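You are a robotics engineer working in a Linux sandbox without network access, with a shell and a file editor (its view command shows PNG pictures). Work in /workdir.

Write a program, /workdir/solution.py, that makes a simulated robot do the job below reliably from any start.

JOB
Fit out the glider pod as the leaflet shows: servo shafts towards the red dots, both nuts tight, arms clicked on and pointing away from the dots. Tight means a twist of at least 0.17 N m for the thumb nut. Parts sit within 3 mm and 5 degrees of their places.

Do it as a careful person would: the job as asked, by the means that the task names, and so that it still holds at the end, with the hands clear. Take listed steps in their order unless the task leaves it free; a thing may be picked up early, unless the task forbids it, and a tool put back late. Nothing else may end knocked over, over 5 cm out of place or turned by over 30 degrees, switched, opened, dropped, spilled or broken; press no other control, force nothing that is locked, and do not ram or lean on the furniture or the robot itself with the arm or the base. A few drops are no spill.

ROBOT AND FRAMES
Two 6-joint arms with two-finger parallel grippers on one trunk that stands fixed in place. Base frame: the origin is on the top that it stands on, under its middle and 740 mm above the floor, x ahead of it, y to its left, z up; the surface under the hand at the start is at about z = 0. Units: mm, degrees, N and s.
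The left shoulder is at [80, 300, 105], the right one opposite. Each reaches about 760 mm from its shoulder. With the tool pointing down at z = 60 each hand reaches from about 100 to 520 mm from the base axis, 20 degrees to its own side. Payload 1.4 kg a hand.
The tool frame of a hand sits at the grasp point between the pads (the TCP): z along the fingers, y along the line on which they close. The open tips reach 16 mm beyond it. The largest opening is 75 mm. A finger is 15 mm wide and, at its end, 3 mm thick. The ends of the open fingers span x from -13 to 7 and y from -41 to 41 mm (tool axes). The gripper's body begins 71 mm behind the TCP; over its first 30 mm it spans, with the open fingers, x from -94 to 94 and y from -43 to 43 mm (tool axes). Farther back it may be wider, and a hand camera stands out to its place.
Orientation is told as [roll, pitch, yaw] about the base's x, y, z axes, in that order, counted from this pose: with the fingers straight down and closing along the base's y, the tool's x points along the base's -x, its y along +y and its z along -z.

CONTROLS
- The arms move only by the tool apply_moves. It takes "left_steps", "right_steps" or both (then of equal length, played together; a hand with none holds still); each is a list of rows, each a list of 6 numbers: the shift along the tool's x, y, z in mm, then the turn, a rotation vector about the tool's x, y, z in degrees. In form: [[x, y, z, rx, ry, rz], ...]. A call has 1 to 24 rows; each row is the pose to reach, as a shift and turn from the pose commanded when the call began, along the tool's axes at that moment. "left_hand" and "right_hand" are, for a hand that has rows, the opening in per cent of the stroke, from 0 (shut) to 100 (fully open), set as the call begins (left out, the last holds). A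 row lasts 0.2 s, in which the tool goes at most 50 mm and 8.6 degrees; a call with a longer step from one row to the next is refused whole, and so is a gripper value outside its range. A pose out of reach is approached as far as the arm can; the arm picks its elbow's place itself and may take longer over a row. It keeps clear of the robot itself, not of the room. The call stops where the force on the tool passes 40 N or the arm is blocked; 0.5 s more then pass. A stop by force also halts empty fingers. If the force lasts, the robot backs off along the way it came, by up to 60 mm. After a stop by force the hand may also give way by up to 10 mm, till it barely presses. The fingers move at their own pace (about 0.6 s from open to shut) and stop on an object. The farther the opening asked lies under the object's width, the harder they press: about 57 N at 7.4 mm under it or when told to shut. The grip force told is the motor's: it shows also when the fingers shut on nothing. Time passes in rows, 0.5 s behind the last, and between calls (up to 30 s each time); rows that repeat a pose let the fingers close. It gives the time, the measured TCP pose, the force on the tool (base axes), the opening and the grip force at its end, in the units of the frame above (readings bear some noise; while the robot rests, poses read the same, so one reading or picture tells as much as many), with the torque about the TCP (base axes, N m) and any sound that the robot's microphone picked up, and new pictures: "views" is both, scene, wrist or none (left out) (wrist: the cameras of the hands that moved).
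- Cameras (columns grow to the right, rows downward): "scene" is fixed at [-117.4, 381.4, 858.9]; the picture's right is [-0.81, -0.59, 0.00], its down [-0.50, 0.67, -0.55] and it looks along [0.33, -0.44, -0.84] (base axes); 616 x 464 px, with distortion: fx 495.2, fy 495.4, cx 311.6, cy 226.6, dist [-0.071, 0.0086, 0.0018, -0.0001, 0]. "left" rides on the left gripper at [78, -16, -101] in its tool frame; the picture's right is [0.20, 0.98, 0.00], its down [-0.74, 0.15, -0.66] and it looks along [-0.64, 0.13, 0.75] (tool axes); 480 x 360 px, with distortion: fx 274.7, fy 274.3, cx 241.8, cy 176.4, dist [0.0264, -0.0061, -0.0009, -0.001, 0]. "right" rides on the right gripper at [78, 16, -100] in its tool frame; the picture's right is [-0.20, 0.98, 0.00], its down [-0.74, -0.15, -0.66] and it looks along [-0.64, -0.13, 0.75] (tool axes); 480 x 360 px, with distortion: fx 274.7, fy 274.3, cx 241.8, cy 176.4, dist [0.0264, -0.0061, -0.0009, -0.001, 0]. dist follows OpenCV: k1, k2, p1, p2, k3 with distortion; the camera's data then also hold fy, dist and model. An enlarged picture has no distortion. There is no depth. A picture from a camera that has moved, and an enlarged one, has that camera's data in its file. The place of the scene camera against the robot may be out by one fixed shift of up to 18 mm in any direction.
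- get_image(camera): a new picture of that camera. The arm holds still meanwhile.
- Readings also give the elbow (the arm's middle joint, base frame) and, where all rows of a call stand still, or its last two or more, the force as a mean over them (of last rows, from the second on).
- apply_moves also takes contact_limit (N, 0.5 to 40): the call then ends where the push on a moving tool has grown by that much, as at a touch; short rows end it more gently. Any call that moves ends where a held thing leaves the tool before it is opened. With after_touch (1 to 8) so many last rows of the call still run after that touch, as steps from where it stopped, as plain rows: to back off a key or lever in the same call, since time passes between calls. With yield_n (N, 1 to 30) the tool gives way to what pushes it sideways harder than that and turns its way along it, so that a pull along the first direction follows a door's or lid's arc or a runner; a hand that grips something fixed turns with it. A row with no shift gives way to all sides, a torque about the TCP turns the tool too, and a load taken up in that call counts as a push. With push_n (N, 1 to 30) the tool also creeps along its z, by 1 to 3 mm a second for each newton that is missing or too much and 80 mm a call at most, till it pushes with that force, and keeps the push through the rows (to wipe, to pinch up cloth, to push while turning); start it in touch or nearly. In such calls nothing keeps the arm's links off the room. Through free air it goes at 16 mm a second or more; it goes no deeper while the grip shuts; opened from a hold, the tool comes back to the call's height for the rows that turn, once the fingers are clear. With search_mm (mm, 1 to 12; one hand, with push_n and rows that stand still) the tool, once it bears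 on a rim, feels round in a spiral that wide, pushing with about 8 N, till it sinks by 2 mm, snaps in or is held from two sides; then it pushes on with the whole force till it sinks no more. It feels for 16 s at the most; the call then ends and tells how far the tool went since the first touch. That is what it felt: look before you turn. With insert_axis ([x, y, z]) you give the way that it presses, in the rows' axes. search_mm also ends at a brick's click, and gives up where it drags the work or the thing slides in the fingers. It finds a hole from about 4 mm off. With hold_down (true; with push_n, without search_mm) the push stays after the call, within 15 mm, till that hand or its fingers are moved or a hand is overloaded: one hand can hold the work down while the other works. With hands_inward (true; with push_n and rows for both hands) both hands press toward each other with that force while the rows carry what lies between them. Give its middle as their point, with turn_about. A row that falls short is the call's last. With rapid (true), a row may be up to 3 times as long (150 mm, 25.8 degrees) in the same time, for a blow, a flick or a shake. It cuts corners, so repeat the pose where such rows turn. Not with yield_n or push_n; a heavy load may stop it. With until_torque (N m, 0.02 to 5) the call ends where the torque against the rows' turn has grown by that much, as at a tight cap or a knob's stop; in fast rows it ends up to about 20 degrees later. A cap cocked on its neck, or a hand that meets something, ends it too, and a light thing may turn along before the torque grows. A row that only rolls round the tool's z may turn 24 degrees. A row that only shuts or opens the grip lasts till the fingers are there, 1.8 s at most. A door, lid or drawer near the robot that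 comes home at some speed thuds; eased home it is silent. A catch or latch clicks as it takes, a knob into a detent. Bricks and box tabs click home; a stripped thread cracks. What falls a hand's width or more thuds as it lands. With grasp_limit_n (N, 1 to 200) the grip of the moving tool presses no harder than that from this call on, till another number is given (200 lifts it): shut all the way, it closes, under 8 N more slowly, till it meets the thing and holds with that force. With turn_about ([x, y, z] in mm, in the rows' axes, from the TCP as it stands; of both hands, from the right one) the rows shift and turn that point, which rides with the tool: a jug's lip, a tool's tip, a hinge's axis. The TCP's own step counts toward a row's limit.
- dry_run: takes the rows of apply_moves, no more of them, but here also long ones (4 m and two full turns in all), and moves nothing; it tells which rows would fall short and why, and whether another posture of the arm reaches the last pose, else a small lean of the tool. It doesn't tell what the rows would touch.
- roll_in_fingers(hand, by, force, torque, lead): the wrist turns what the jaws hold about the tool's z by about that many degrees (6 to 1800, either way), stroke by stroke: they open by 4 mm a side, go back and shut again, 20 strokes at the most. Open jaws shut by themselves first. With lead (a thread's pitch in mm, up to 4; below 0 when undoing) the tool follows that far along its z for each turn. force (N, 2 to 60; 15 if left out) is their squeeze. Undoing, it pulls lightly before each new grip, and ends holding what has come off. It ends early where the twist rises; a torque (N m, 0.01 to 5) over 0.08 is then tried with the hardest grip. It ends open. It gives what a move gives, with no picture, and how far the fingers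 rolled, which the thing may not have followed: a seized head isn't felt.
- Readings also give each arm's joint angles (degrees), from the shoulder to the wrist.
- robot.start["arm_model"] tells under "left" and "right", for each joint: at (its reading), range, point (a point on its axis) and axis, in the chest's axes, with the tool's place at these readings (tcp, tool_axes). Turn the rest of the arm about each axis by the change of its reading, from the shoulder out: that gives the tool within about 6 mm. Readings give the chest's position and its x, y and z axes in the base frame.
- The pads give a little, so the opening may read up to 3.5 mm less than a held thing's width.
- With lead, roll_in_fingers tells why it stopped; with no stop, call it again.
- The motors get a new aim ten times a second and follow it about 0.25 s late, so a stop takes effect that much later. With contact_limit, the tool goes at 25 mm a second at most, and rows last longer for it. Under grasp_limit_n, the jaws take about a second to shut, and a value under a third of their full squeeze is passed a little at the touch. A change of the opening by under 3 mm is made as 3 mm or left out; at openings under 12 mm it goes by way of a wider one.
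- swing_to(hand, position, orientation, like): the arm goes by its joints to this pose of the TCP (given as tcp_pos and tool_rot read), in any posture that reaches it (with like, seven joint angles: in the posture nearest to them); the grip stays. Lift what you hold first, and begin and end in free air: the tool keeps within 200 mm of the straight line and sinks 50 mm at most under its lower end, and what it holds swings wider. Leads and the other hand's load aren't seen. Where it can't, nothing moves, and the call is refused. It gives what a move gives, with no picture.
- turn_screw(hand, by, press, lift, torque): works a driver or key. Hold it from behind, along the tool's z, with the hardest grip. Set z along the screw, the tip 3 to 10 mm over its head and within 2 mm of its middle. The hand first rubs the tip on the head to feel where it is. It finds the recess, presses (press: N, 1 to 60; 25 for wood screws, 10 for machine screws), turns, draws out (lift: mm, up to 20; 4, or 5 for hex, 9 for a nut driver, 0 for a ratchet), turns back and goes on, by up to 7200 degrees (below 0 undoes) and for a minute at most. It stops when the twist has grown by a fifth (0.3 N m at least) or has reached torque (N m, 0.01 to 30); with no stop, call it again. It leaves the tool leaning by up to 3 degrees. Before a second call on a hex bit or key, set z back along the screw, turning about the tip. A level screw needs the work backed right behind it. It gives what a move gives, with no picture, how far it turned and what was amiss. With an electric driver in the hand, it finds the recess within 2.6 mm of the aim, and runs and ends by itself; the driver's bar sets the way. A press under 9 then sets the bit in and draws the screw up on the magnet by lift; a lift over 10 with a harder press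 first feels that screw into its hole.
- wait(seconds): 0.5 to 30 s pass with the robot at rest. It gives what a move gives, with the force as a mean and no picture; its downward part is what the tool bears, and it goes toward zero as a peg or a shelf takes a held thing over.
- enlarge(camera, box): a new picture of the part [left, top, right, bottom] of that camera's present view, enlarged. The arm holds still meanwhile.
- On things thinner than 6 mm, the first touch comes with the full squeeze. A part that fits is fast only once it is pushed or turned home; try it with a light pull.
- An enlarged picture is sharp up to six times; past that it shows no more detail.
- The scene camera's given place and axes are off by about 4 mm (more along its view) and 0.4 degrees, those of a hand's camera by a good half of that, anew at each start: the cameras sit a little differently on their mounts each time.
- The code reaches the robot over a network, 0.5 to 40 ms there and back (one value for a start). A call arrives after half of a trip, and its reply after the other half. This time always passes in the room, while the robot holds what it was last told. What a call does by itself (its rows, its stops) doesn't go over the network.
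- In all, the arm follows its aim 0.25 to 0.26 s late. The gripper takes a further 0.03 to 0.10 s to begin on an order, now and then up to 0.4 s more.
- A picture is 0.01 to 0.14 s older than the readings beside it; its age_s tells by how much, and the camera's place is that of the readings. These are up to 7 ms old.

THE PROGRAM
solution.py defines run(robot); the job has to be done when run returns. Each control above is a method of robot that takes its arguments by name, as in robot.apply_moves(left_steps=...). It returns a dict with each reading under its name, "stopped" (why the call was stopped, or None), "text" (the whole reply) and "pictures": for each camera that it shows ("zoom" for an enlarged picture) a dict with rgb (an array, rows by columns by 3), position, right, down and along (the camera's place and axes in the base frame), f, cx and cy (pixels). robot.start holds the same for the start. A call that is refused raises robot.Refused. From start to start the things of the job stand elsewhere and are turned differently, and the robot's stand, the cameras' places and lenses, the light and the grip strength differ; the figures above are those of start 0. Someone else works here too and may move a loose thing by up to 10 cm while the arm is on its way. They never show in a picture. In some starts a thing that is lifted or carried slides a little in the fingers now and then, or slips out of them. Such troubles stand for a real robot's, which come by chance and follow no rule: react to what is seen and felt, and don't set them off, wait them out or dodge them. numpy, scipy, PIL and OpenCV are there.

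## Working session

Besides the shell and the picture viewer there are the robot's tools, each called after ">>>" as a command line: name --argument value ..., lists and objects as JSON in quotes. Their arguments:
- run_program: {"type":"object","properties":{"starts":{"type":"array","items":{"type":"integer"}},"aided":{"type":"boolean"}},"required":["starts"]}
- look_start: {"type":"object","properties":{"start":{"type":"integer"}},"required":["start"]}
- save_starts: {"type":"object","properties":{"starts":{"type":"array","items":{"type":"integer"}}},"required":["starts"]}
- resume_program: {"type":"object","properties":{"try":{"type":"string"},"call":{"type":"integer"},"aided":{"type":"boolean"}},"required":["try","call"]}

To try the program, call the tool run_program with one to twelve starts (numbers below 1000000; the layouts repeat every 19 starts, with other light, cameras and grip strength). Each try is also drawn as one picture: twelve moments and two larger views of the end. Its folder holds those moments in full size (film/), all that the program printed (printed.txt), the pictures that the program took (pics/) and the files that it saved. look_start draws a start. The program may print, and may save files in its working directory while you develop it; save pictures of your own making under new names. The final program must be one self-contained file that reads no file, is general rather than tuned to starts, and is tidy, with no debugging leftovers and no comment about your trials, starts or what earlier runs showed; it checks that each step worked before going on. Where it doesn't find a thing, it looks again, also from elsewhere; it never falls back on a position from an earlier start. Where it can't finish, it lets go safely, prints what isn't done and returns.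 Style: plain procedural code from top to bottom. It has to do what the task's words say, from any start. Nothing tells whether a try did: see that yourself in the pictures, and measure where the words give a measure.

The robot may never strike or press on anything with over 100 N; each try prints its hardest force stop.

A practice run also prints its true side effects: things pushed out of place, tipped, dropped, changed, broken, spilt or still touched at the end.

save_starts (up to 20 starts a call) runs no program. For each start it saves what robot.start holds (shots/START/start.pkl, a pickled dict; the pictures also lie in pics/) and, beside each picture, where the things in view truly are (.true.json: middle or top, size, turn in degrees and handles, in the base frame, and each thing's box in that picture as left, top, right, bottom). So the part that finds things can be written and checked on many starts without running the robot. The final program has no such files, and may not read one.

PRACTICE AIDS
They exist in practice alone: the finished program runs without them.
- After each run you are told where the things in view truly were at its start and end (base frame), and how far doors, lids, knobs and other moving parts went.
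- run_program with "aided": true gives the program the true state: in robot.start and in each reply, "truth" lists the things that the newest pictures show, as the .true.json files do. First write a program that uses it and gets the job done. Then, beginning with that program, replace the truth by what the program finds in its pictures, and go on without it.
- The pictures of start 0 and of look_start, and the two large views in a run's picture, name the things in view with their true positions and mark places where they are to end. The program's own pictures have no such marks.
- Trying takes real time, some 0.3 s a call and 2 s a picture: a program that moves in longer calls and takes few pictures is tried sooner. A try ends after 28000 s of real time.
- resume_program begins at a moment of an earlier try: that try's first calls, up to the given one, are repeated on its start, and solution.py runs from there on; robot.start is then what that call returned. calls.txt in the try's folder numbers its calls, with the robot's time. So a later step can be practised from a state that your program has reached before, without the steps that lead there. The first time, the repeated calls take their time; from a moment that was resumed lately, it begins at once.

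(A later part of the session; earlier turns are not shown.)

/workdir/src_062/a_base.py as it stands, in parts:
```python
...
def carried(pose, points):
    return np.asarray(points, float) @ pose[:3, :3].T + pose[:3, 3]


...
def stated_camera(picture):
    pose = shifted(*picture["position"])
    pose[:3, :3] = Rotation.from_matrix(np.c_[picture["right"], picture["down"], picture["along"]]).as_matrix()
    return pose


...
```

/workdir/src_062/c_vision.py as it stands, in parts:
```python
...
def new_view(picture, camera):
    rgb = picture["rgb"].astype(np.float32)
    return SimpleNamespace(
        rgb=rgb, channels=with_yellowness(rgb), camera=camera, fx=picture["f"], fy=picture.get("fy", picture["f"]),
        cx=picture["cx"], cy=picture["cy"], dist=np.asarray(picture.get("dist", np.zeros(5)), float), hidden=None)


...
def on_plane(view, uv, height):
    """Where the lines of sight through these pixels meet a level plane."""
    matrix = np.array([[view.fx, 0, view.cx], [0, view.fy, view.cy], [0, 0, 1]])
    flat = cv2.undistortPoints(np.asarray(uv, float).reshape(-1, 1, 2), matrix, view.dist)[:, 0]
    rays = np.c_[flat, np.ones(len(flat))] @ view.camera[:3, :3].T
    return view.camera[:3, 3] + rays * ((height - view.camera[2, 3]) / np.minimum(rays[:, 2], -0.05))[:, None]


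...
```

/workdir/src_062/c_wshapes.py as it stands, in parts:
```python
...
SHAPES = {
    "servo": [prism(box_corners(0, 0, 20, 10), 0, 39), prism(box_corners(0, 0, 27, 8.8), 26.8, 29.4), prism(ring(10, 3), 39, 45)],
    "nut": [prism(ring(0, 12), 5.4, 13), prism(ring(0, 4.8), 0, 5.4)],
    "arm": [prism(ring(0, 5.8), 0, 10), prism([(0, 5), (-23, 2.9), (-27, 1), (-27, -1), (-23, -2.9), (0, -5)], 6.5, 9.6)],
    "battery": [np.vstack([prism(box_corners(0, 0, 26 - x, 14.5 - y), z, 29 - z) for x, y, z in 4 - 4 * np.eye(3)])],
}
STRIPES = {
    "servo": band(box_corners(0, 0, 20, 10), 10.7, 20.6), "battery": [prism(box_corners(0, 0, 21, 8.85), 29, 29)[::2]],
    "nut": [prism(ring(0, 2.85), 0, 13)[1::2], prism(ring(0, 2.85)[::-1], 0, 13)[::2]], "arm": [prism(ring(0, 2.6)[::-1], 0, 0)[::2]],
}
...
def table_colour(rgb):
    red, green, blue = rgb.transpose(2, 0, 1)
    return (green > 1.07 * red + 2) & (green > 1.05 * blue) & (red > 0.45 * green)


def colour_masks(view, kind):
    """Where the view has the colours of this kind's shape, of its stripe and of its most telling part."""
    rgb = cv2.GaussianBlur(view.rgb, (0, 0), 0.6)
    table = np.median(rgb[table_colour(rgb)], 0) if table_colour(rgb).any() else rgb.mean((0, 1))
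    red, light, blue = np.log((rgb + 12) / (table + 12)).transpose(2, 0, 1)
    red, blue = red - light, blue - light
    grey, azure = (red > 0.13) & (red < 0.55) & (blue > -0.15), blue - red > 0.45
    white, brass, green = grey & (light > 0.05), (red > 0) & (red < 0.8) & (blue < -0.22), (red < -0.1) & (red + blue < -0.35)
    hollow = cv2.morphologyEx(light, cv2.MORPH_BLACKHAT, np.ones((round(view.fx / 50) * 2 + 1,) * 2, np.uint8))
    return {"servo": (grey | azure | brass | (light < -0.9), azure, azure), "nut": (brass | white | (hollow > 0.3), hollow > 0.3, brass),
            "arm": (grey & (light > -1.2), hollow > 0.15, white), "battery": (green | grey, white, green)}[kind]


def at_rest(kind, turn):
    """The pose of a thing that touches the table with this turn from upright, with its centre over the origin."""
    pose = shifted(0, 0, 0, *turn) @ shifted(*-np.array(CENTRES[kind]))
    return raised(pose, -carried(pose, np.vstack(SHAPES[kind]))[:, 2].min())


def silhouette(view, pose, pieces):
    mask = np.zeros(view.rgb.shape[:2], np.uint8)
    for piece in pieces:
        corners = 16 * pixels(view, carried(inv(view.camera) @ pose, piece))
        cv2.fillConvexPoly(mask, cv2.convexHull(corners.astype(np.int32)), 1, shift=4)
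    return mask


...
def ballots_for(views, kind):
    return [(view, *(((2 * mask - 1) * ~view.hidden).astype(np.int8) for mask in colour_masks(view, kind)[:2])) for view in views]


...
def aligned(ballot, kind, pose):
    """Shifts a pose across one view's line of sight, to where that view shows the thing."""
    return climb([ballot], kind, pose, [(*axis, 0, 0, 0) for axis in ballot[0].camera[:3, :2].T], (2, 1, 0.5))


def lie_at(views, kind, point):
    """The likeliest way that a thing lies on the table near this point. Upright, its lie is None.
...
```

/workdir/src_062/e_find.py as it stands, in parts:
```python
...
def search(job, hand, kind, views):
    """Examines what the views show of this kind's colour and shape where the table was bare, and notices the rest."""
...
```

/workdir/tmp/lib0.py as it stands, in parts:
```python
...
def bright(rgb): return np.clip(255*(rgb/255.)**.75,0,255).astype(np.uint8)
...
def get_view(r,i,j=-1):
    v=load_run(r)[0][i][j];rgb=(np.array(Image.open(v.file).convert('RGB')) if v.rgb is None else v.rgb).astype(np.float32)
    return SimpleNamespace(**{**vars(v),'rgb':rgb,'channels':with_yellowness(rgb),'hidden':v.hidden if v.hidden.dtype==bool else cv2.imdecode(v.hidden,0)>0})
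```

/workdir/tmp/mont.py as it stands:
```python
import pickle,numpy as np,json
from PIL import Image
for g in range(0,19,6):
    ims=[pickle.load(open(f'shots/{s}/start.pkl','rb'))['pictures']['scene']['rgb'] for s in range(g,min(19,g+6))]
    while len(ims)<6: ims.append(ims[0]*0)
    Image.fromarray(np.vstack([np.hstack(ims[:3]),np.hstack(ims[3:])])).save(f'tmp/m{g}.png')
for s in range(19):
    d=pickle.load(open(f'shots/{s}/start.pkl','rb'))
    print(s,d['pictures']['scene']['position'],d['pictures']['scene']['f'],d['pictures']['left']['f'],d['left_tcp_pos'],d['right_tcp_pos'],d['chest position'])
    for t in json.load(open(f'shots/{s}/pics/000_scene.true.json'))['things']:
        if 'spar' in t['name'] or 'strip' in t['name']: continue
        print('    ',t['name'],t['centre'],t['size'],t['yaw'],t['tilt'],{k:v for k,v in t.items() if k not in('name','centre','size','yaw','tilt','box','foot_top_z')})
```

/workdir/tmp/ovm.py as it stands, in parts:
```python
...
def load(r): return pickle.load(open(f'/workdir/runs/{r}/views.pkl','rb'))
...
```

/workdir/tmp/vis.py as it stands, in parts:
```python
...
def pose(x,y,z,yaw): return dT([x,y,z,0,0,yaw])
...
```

View /workdir/tmp/seq614.png

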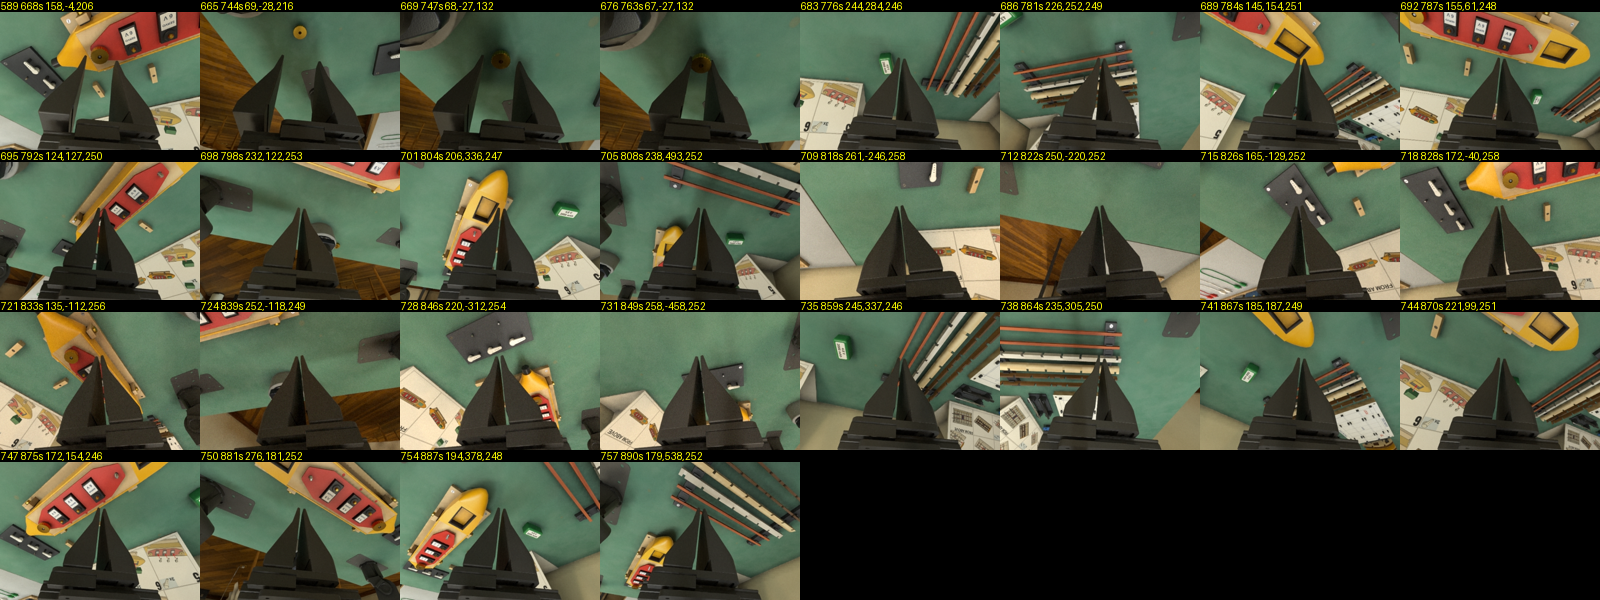

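```bash
cd /workdir && sed -n '588,684p' runs/065_start614/calls.txt | awk '{printf "%s:%s:%s ", $1,$2,substr($4,1,5)}'; echo; ls runs/065_start614/film; python tmp/mont.py 2>&1 | head -3; python - <<'EOF'
from PIL import Image
import json
fs=['665_right','669_right','676_right','666_zoom','670_zoom','677_zoom']
M=Image.new('RGB',(1440,720))
for i,f in enumerate(fs):
    M.paste(Image.open(f'/workdir/runs/065_start614/pics/{f}.png').convert('RGB').resize((480,360)),(i%3*480,i//3*360)); print(f,open(f'/workdir/runs/065_start614/pics/{f}.json').read()[:200])
M.save('/workdir/tmp/m.png')
EOF
```

```text
588:667.7:dry_r 589:667.7:dry_r 590:667.8:dry_r 591:667.8:dry_r 592:667.8:dry_r 593:667.9:dry_r 594:667.9:dry_r 595:668.0:dry_r 596:668.0:dry_r 597:668.1:dry_r 598:668.1:dry_r 599:668.2:dry_r 600:668.2:dry_r 601:668.3:dry_r 602:668.3:dry_r 603:668.4:dry_r 604:668.4:dry_r 605:668.5:dry_r 606:668.5:dry_r 607:668.5:dry_r 608:668.6:dry_r 609:668.6:dry_r 610:668.7:dry_r 611:668.8:dry_r 612:668.8:dry_r 613:668.9:dry_r 614:668.9:dry_r 615:674.9:apply 616:676.2:apply 617:677.2:wait 618:677.3:get_i 619:677.3:enlar 620:679.3:apply 621:680.3:wait 622:680.3:get_i 623:680.4:enlar 624:681.2:apply 625:682.3:apply 626:683.7:apply 627:685.0:apply 628:686.1:wait 629:686.1:get_i 630:686.1:enlar 631:686.4:dry_r 632:688.7:apply 633:693.9:apply 634:694.9:wait 635:695.0:get_i 636:698.7:apply 637:699.7:wait 638:699.8:get_i 639:702.1:apply 640:703.1:wait 641:703.2:get_i 642:705.1:apply 643:706.1:wait 644:706.2:get_i 645:709.9:apply 646:711.0:wait 647:711.0:get_i 648:716.4:apply 649:717.4:wait 650:717.4:get_i 651:722.4:apply 652:723.4:wait 653:723.4:get_i 654:725.4:apply 655:726.4:wait 656:726.4:get_i 657:731.8:apply 658:735.5:apply 659:736.5:wait 660:736.6:get_i 661:739.9:apply 662:741.0:wait 663:741.0:get_i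 664:743.3:apply 665:744.4:wait 666:744.4:get_i 667:746.1:apply 668:747.2:wait 669:747.2:get_i 670:750.9:apply 671:752.0:wait 672:752.0:get_i 673:757.4:apply 674:758.4:wait 675:758.4:get_i 676:763.4:apply 677:764.4:wait 678:764.4:get_i 679:766.4:apply 680:767.4:wait 681:767.4:get_i 682:772.8:apply 683:776.0:apply 684:777.0:wait 
00_0s.png
01_38s.png
02_79s.png
03_135s.png
04_204s.png
05_283s.png
06_393s.png
07_558s.png
08_725s.png
09_896s.png
10_1051s.png
11_1206s.png
0 [-117.4  381.4  858.9] 495.2 274.7 [397.2, 297.4, 113.5] [398.6, -297.2, 120.3] [-0.2, 0.0, 105.0]
     standard servo [398.0, -132.0, 23.0] [20.0, 54.0, 46.0] -71.0 0 {}
     standard servo [329.0, 180.0, 23.0] [20.0, 54.0, 46.0] -80.0 0 {}Traceback (most recent call last):
  File "<stdin>", line 6, in <module>
    fp = builtins.open(filename, "rb")
FileNotFoundError: [Errno 2] No such file or directory: '/workdir/runs/065_start614/pics/665_right.png'
```

View /workdir/tmp/m.png

```text
The path /workdir/tmp/m.png does not exist. Please provide a valid path.
```

```bash
cd /workdir && ls runs/065_start614/pics | grep png | awk -F_ '$1>560 && $1<700' | tr '\n' ' '; echo; grep -n -E "get_image|enlarge" runs/065_start614/calls.txt | awk '{split($1,a,":"); if(a[2]>500 && a[2]<700) printf "%s:%s ",a[2],substr($4,1,3)}'; echo; grep -c dry_run runs/065_start614/calls.txt
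```

```text
589_left.png 590_zoom.png 665_left.png 666_zoom.png 669_left.png 670_zoom.png 676_left.png 677_zoom.png 683_left.png 686_left.png 689_left.png 692_left.png 695_left.png 698_left.png 
542:get 543:enl 618:get 619:enl 622:get 623:enl 629:get 630:enl 635:get 638:get 641:get 644:get 647:get 650:get 653:get 656:get 660:get 663:get 666:get 669:get 672:get 675:get 678:get 681:get 685:get 688:get 691:get 694:get 697:get 
158
```

```bash
cd /workdir && cat tmp/lib0.py; python - <<'EOF'
from PIL import Image, ImageDraw
import glob,json
def mont(run,ns,out,cols=4,w=400):
    fs=[glob.glob(f'/workdir/runs/{run}/pics/{n:03d}_*.png')[0] for n in ns]; h=w*3//4
    M=Image.new('RGB',(cols*w,-(-len(fs)//cols)*h))
    for i,f in enumerate(fs):
        im=Image.open(f).convert('RGB').resize((w,h)); p=json.load(open(f[:-3]+'json'))
        ImageDraw.Draw(im).text((2,2),f.split('/')[-1]+str(p['position'])+'\n'+str(p['along']),fill=(255,255,0)); M.paste(im,(i%cols*w,i//cols*h))
    M.save(out)
mont('065_start619',[1135,1141,1142,1150,1215,1220,1225,1231,1232,1247,1313,1314],'/workdir/tmp/m.png')
EOF
```

```text
import glob as _g
exec(''.join(open(f).read() for f in sorted(_g.glob('/workdir/src/[a-h]_*.py'))))
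import pickle
from PIL import Image
np.set_printoptions(precision=2,suppress=True,linewidth=200)
from vis import tile
def bright(rgb): return np.clip(255*(rgb/255.)**.75,0,255).astype(np.uint8)
def overlay(view,outline,pose,sc=1,solids=()):
    im=cv2.resize(bright(view.rgb),None,fx=sc,fy=sc,interpolation=cv2.INTER_CUBIC)
    for u in (edge_places(view,visible_part(view,outline,pose,solids),pose)[1]+.5)*sc-.5: cv2.circle(im,(int(u[0]*8),int(u[1]*8)),8,(255,0,255),-1,cv2.LINE_AA,3)
    return im
import functools,os,glob
@functools.lru_cache(4)
def load_run(r):
    d='/workdir/runs/'+r.replace('_','_start');V,F,job=pickle.load(open(d+'/views.pkl','rb'))
    files=sorted((f for f in glob.glob(d+'/pics/*.png') if not os.path.basename(f).startswith('000_')),key=lambda f:int(os.path.basename(f).split('_')[0]))
    flat=[x for vs in V for x in vs]
    for x,f in zip(flat,files[-len(flat):] if len(files)>=len(flat) else files): x.file=f
    return V,F,job
def get_view(r,i,j=-1):
    v=load_run(r)[0][i][j];rgb=(np.array(Image.open(v.file).convert('RGB')) if v.rgb is None else v.rgb).astype(np.float32)
    return SimpleNamespace(**{**vars(v),'rgb':rgb,'channels':with_yellowness(rgb),'hidden':v.hidden if v.hidden.dtype==bool else cv2.imdecode(v.hidden,0)>0})
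```

View /workdir/tmp/m.png

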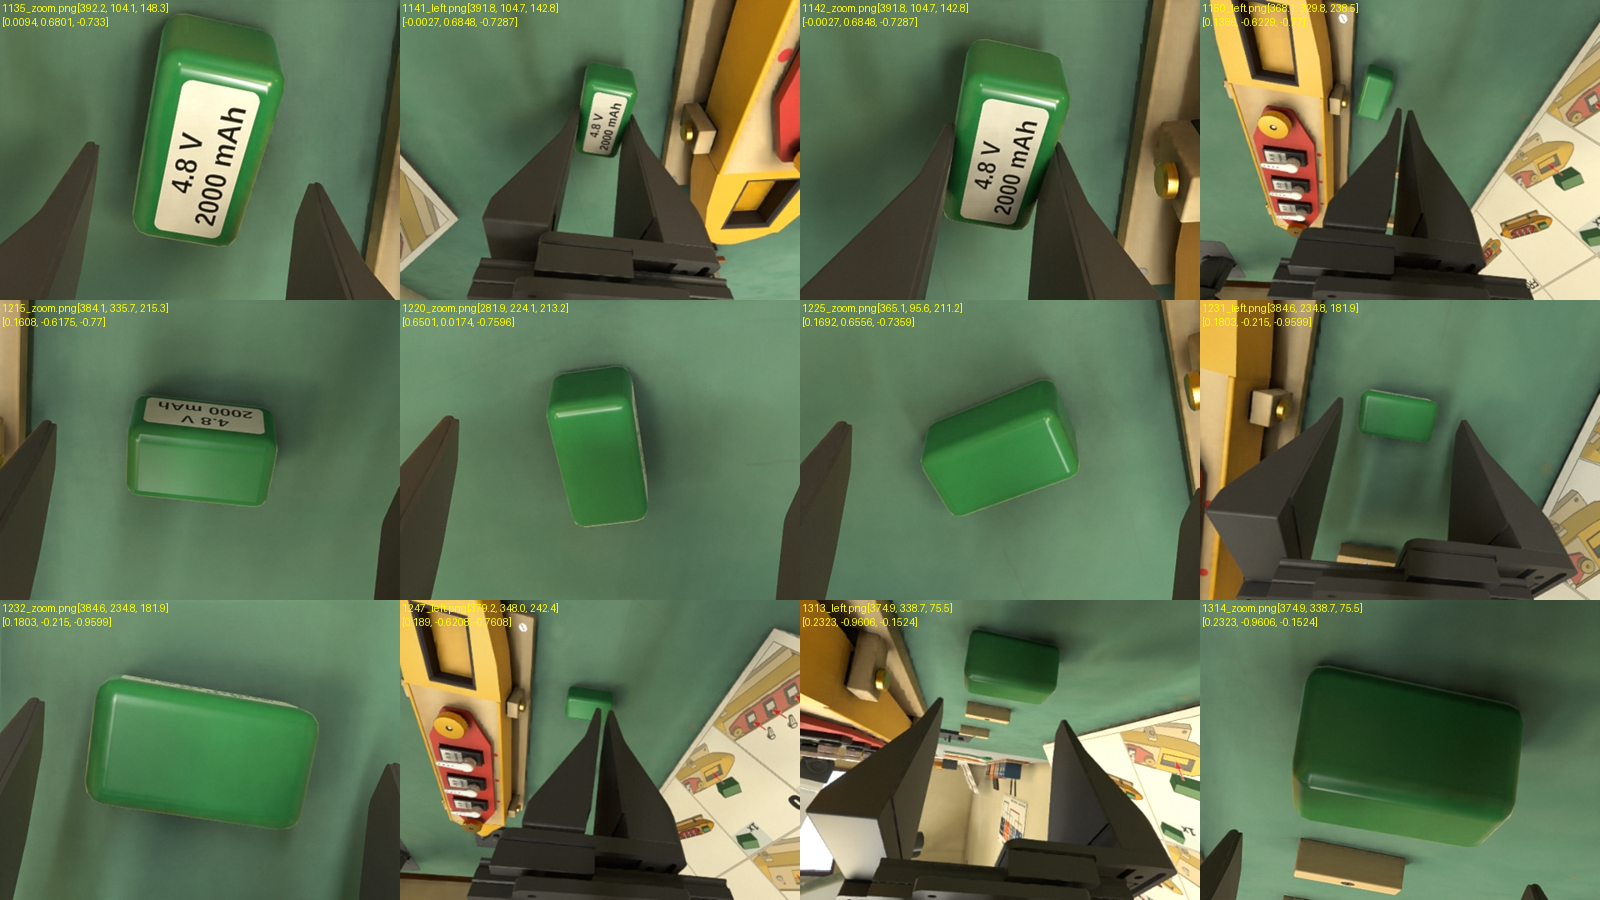

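```bash
cd /workdir/tmp && cat > t_b619.py <<'EOF'
from lib0 import *
import json
def pv(run,n):
    f=glob.glob(f'/workdir/runs/{run}/pics/{n:03d}_*.png')[0];p=json.load(open(f[:-3]+'json'));p['rgb']=np.array(Image.open(f).convert('RGB'))
    if 'f' not in p: p['f']=p['fx']
    v=new_view(p,stated_camera(p));v.hidden=np.zeros(v.rgb.shape[:2],bool);v.hidden=v.rgb.max(2)<0;return v
def chan(v):
    rgb=cv2.GaussianBlur(v.rgb,(0,0),.6);table=np.median(rgb[table_colour(rgb)],0)
    r,l,b=np.log((rgb+12)/(table+12)).transpose(2,0,1);return r-l,l,b-l,table
if __name__=='__main__':
    ims=[]
    for n in (1156,1183,1199,1215,1220,1279,1370,1538,1314,1135):
        v=pv('065_start619',n);r,l,b,t=chan(v);s,w,g=colour_masks(v,'battery')
        m=np.dstack([w*255,s*160,g*0]).astype(np.uint8)
        ims+=[cv2.resize(v.rgb.astype(np.uint8),(320,240)),cv2.resize(m,(320,240))]
        H,W=r.shape
        if n==1215: pts=[(.42,.36),(.5,.33),(.62,.42),(.4,.6)]
        elif n==1370: pts=[(.3,.45),(.4,.48),(.5,.5),(.6,.53),(.7,.55),(.1,.1),(.9,.2)]
        else: pts=[]
        for x,y in pts: print(n,x,y,v.rgb[int(y*H),int(x*W)],t,[round(float(c[int(y*H),int(x*W)]),2) for c in (r,l,b)])
    Image.fromarray(np.vstack([np.hstack(ims[i:i+4]) for i in range(0,20,4)])).save('m.png')
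    for ns in ((1168,1173,1178),(1215,1220,1225),(1264,1269,1274),(1354,1359,1364)):
        vs=[pv('065_start619',n) for n in ns];p=np.mean([on_plane(v,[(v.rgb.shape[1]/2,v.rgb.shape[0]/2)],14)[0] for v in vs],0)
        one=lie_at(vs,'battery',p);print(ns,one.lie and one.lie.turn,one.share,'label faces',one.pose[:3,2],one.pose[:3,3])
EOF
python t_b619.py; cat cover.py; grep -l "lie examine . battery" ../runs/*/log.txt
```

```text
1215 0.42 0.36 [42. 46. 30.] [ 87.44 117.44  86.34] [0.2, -0.73, -0.02]
1215 0.5 0.33 [40. 56. 43.] [ 87.44 117.44  86.34] [-0.0, -0.62, 0.06]
1215 0.62 0.42 [120. 120.  95.] [ 87.44 117.44  86.34] [0.26, 0.03, 0.07]
1215 0.4 0.6 [105. 143. 100.] [ 87.44 117.44  86.34] [-0.02, 0.18, -0.05]
1370 0.3 0.45 [ 79. 142.  86.] [ 89.94 122.52  90.97] [-0.24, 0.14, -0.18]
1370 0.4 0.48 [100. 155. 105.] [ 89.94 122.52  90.97] [-0.12, 0.22, -0.09]
1370 0.5 0.5 [134. 176. 136.] [ 89.94 122.52  90.97] [0.02, 0.33, 0.03]
1370 0.6 0.53 [167. 201. 166.] [ 89.94 122.52  90.97] [0.11, 0.46, 0.09]
1370 0.7 0.55 [181. 212. 179.] [ 89.94 122.52  90.97] [0.13, 0.51, 0.11]
1370 0.1 0.1 [100. 134. 101.] [ 89.94 122.52  90.97] [0.01, 0.08, 0.01]
1370 0.9 0.2 [ 98. 130.  98.] [ 89.94 122.52  90.97] [0.02, 0.06, 0.01]
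(1168, 1173, 1178) (90, 0, 0) 0.5864490246767048 label faces [ 0.99 -0.14  0.  ] [349.36 215.05  14.5 ]
(1215, 1220, 1225) (180, 0, 0) 0.7217769676977537 label faces [-0.  0. -1.] [403.83 219.78  29.  ]
(1264, 1269, 1274) (180, 0, 0) 0.7300037711547637 label faces [-0.  0. -1.] [405.18 214.66  29.  ]
(1354, 1359, 1364) (180, 0, 0) 0.6881523383391143 label faces [-0.  0. -1.] [407.11 197.06  29.  ]
import sys,time,glob,json;sys.path.insert(0,'/workdir/tmp')
from lib0 import *
st=pickle.load(open('/workdir/shots/1/start.pkl','rb'));hands=[new_hand(st,n) for n in('left','right')]
g=np.array([(x,y,12) for x in range(40,570,20) for y in range(-500,430,20)],float)
g=g[(norm(g[:,:2]-(60,300),axis=1)>90)&(norm(g[:,:2]-(60,-300),axis=1)>90)&(norm(g[:,:2],axis=1)>80)]
pods=[shifted(x,y) for x in(185,235,285) for y in(-100,0,100)]
valid=np.concatenate([((abs(g[:,0]-p[0,3])>62)|(abs(g[:,1]-p[1,3]-15)>215))&(g[:,0]<p[0,3]+275) for p in pods])
cands=[]
for az in range(-80,90,20):
  for r in(170,270,340):
    for roll in range(-100,101,50):
        cov=0;ok=True
        for hand in hands:
            a=-hand.side*az;z=150 if r<300 else 130
            W=np.r_[hand.points[0][:2]+(r+44)*np.array([np.cos(np.radians(a)),np.sin(np.radians(a))]),z]
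            pose=shifted(*W,rz=a-hand.side*roll)@shifted(-44)@DOWN
            if W[0]>385 or solve(hand,pose) is None: continue
            v=new_view(st['pictures'][hand.name],pose@hand.mount);v.hidden=cv2.dilate(covered_by_hand(v,pose,0).astype(np.uint8),np.ones((31,31),np.uint8))>0
            c=carried(inv(v.camera),g);eye=v.camera[:3,3];d=norm(g-eye,axis=1)
            vis=(c[:,2]>20)&in_sight(v,pixels(v,c),18)&(d<440)
            cov=np.concatenate([vis&~behind(g,eye,[(p@q,h+4) for q,h in SOLIDS['pod']]) for p in pods])
            cands.append(((hand.name,az,r,roll),cov[valid]))
n=np.zeros(valid.sum())
for k in range(20):
    w=np.where(n==0,1,np.where(n==1,.25,.02));b=max(cands,key=lambda c:w[c[1]].sum());n+=b[1]
    print(b[0],round((n>0).mean(),3),round((n>1).mean(),3))
T=np.array([t['centre'] for s in range(19) for f in glob.glob(f'/workdir/shots/{s}/pics/*.true.json') for t in json.load(open(f))['things'] if t['name'] in('thumb nut','standard servo','receiver battery')])
print(np.unique(T[:,:2],axis=0).astype(int).tolist())
../runs/034_start117/log.txt
../runs/034_start141/log.txt
../runs/034_start144/log.txt
../runs/034_start146/log.txt
../runs/038_start202/log.txt
../runs/040_start204/log.txt
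../runs/047_start227/log.txt
../runs/048_start223/log.txt
../runs/049_start240/log.txt
../runs/052_start271/log.txt
../runs/052_start278/log.txt
../runs/058_start283/log.txt
../runs/058_start284/log.txt
../runs/062_start359/log.txt
../runs/062_start587/log.txt
```

View /workdir/tmp/m.png

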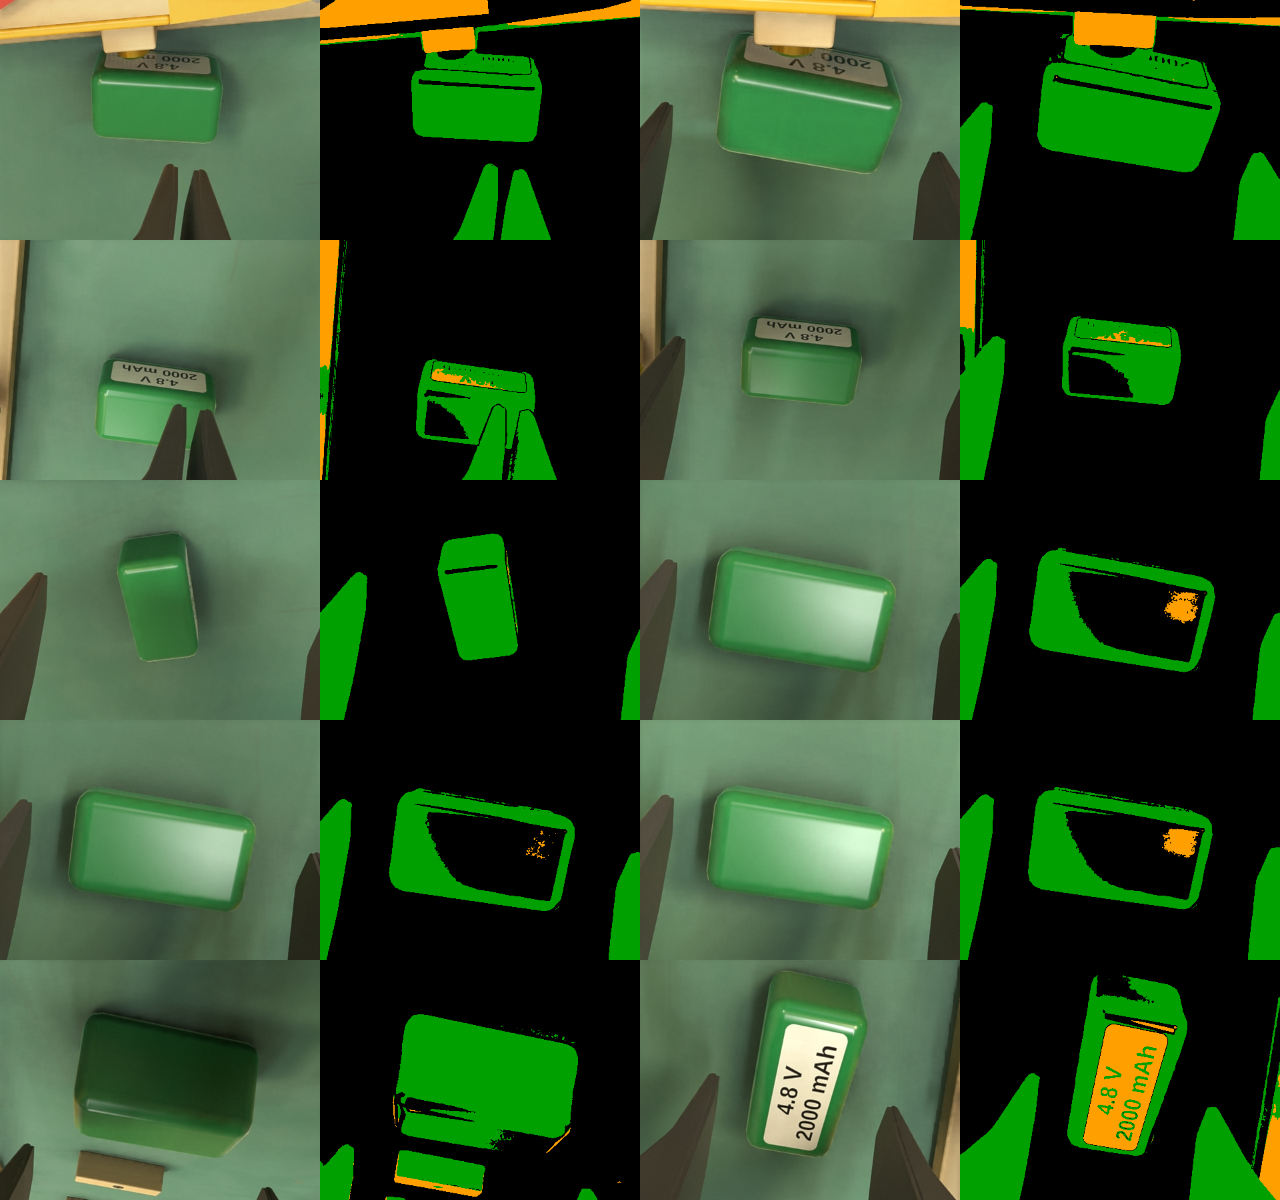

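```bash
cd /workdir && python - <<'EOF'
import re
p='src/c_wshapes.py';s=open(p).read()
old=s[s.index('def colour_masks'):s.index('def at_rest')]
new='''def filled_out(mask):
    """The mask with each of its patches grown to its convex hull."""
    hulls = np.zeros(mask.shape, np.uint8)
    for contour in cv2.findContours(mask.astype(np.uint8), cv2.RETR_EXTERNAL, cv2.CHAIN_APPROX_SIMPLE)[0]:
        cv2.fillConvexPoly(hulls, cv2.convexHull(contour), 1)
    return hulls > 0


def colour_masks(view, kind):
    """Where the view has the colours of this kind's shape, of its stripe and of its most telling part."""
    rgb = cv2.GaussianBlur(view.rgb, (0, 0), 0.6)
    table = np.median(rgb[table_colour(rgb)], 0) if table_colour(rgb).any() else rgb.mean((0, 1))
    red, light, blue = np.log((rgb + 12) / (table + 12)).transpose(2, 0, 1)
    red, blue = red - light, blue - light
    grey, azure = (red > 0.13) & (red < 0.55) & (blue > -0.15), blue - red > 0.45
    white, brass, green = grey & (light > 0.05), (red > 0) & (red < 0.8) & (blue < -0.22), (red < -0.1) & (red + blue < -0.35)
    if kind == "battery":   # its glossy wrap may glare and its label may lie in the shade
        return filled_out(green) | grey, grey & (red > 0.16), green
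    hollow = cv2.morphologyEx(light, cv2.MORPH_BLACKHAT, np.ones((round(view.fx / 50) * 2 + 1,) * 2, np.uint8))
    return {"servo": (grey | azure | brass | (light < -0.9), azure, azure), "nut": (brass | white | (hollow > 0.3), hollow > 0.3, brass),
            "arm": (grey & (light > -1.2), hollow > 0.15, white)}[kind]


'''
open(p,'w').write(s.replace(old,new))
EOF
cd tmp && python t_b619.py && cat > t_ball.py <<'EOF'
from lib0 import *
import re
from multiprocessing import Pool
old={};exec(''.join(open(f).read() for f in sorted(glob.glob('/workdir/src_062/[a-h]_*.py'))),old)
def one(f):
    r=f.split('/')[-2].replace('_start','_');L=open(f).read().split('\n');out=[]
    for i,l in enumerate(L):
        m=re.match(r'\s+lie examine (\d) battery .* at \[(.*)\]',l)
        if not m: continue
        n=int(m[1]);first=None
        for k in L[i+1:i+12]:
            if ' lie ' in k: break
            a=re.search(r'v(\d+) examine',k);b=re.search(r'tumbled v(\d+)',k)
            if a: first=int(a[1]);break
            if b: first=int(b[1])-n;break
        if first is None: continue
        try: vs=[get_view(r,k,1) for k in range(first,first+n)]
        except Exception as e: continue
        p=np.array(m[2].split(),float);a=old['lie_at'](vs,'battery',p);b=lie_at(vs,'battery',p)
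        t='%s v%d old %s %.2f new %s %.2f'%(r,first,a.lie and a.lie.turn,a.share,b.lie and b.lie.turn,b.share)
        ims=[]
        for v in vs:
            im=bright(v.rgb).copy();q=aligned(ballots_for([v],'battery')[0],'battery',b.pose).pose
            cv2.drawContours(im,cv2.findContours(silhouette(v,q,SHAPES['battery']),0,2)[0],-1,(255,0,255),1)
            if (v.camera[:3,3]-carried(q,(0,0,29)))@q[:3,2]>0: cv2.drawContours(im,cv2.findContours(silhouette(v,q,STRIPES['battery']),0,2)[0],-1,(255,0,0),3)
            ims.append(cv2.resize(im,(176,132)))
        im=np.hstack(ims+[ims[0]*0]*(3-len(ims)));cv2.putText(im,t,(2,12),0,.42,(255,255,0),1);out.append((t,im))
    return out
if __name__=='__main__':
    fs=[f for f in sorted(glob.glob('/workdir/runs/*/log.txt')) if re.search('lie examine . battery',open(f).read())]
    R=[x for o in Pool(4).map(one,fs) for x in o]
    for t,_ in R: print(t)
    ims=[i for _,i in R];ims+=[ims[0]*0]*(-len(ims)%3)
    Image.fromarray(np.vstack([np.hstack(ims[i:i+3]) for i in range(0,len(ims),3)])).save('m2.png')
EOF
nproc; time python t_ball.py
```

```text
1215 0.42 0.36 [42. 46. 30.] [ 87.44 117.44  86.34] [0.2, -0.73, -0.02]
1215 0.5 0.33 [40. 56. 43.] [ 87.44 117.44  86.34] [-0.0, -0.62, 0.06]
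1215 0.62 0.42 [120. 120.  95.] [ 87.44 117.44  86.34] [0.26, 0.03, 0.07]
1215 0.4 0.6 [105. 143. 100.] [ 87.44 117.44  86.34] [-0.02, 0.18, -0.05]
1370 0.3 0.45 [ 79. 142.  86.] [ 89.94 122.52  90.97] [-0.24, 0.14, -0.18]
1370 0.4 0.48 [100. 155. 105.] [ 89.94 122.52  90.97] [-0.12, 0.22, -0.09]
1370 0.5 0.5 [134. 176. 136.] [ 89.94 122.52  90.97] [0.02, 0.33, 0.03]
1370 0.6 0.53 [167. 201. 166.] [ 89.94 122.52  90.97] [0.11, 0.46, 0.09]
1370 0.7 0.55 [181. 212. 179.] [ 89.94 122.52  90.97] [0.13, 0.51, 0.11]
1370 0.1 0.1 [100. 134. 101.] [ 89.94 122.52  90.97] [0.01, 0.08, 0.01]
1370 0.9 0.2 [ 98. 130.  98.] [ 89.94 122.52  90.97] [0.02, 0.06, 0.01]
(1168, 1173, 1178) (90, 0, 0) 0.853906174298699 label faces [-0.99  0.1   0.  ] [377.64 211.77  14.5 ]
(1215, 1220, 1225) (90, 0, 0) 0.92060753498987 label faces [-0.09  1.    0.  ] [405.35 206.33  14.5 ]
(1264, 1269, 1274) (180, 0, 0) 0.9455686842176956 label faces [-0.  0. -1.] [404.93 214.91  29.  ]
(1354, 1359, 1364) (180, 0, 0) 0.9572289170949202 label faces [-0.  0. -1.] [407.36 197.06  29.  ]
2
034_117 v536 old (180, 0, 0) 0.61 new (90, 0, 0) 0.95
034_117 v543 old (180, 0, 0) 0.61 new (90, 0, 0) 0.95
038_202 v135 old None 0.79 new None 0.92
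040_204 v127 old None 0.80 new None 0.95
047_227 v122 old None 0.79 new None 0.94
048_223 v48 old None 0.82 new None 0.95
049_240 v121 old None 0.76 new None 0.94
052_271 v121 old None 0.73 new None 0.91
052_278 v148 old None 0.80 new None 0.92
052_278 v155 old None 0.79 new None 0.92
052_278 v162 old None 0.79 new None 0.92
058_283 v137 old None 0.75 new None 0.91
058_284 v171 old None 0.84 new None 0.97
062_359 v139 old None 0.78 new None 0.91
062_359 v148 old (180, 0, 0) 0.72 new (90, 0, 0) 0.92
062_359 v155 old (90, 0, 0) 0.72 new (90, 0, 0) 0.88
062_359 v162 old (90, 0, 0) 0.81 new (90, 0, 0) 0.94
062_359 v169 old None 0.75 new None 0.91
062_587 v142 old None 0.74 new None 0.91
real	0m31.072s
user	0m51.561s
sys	0m0.582s
```

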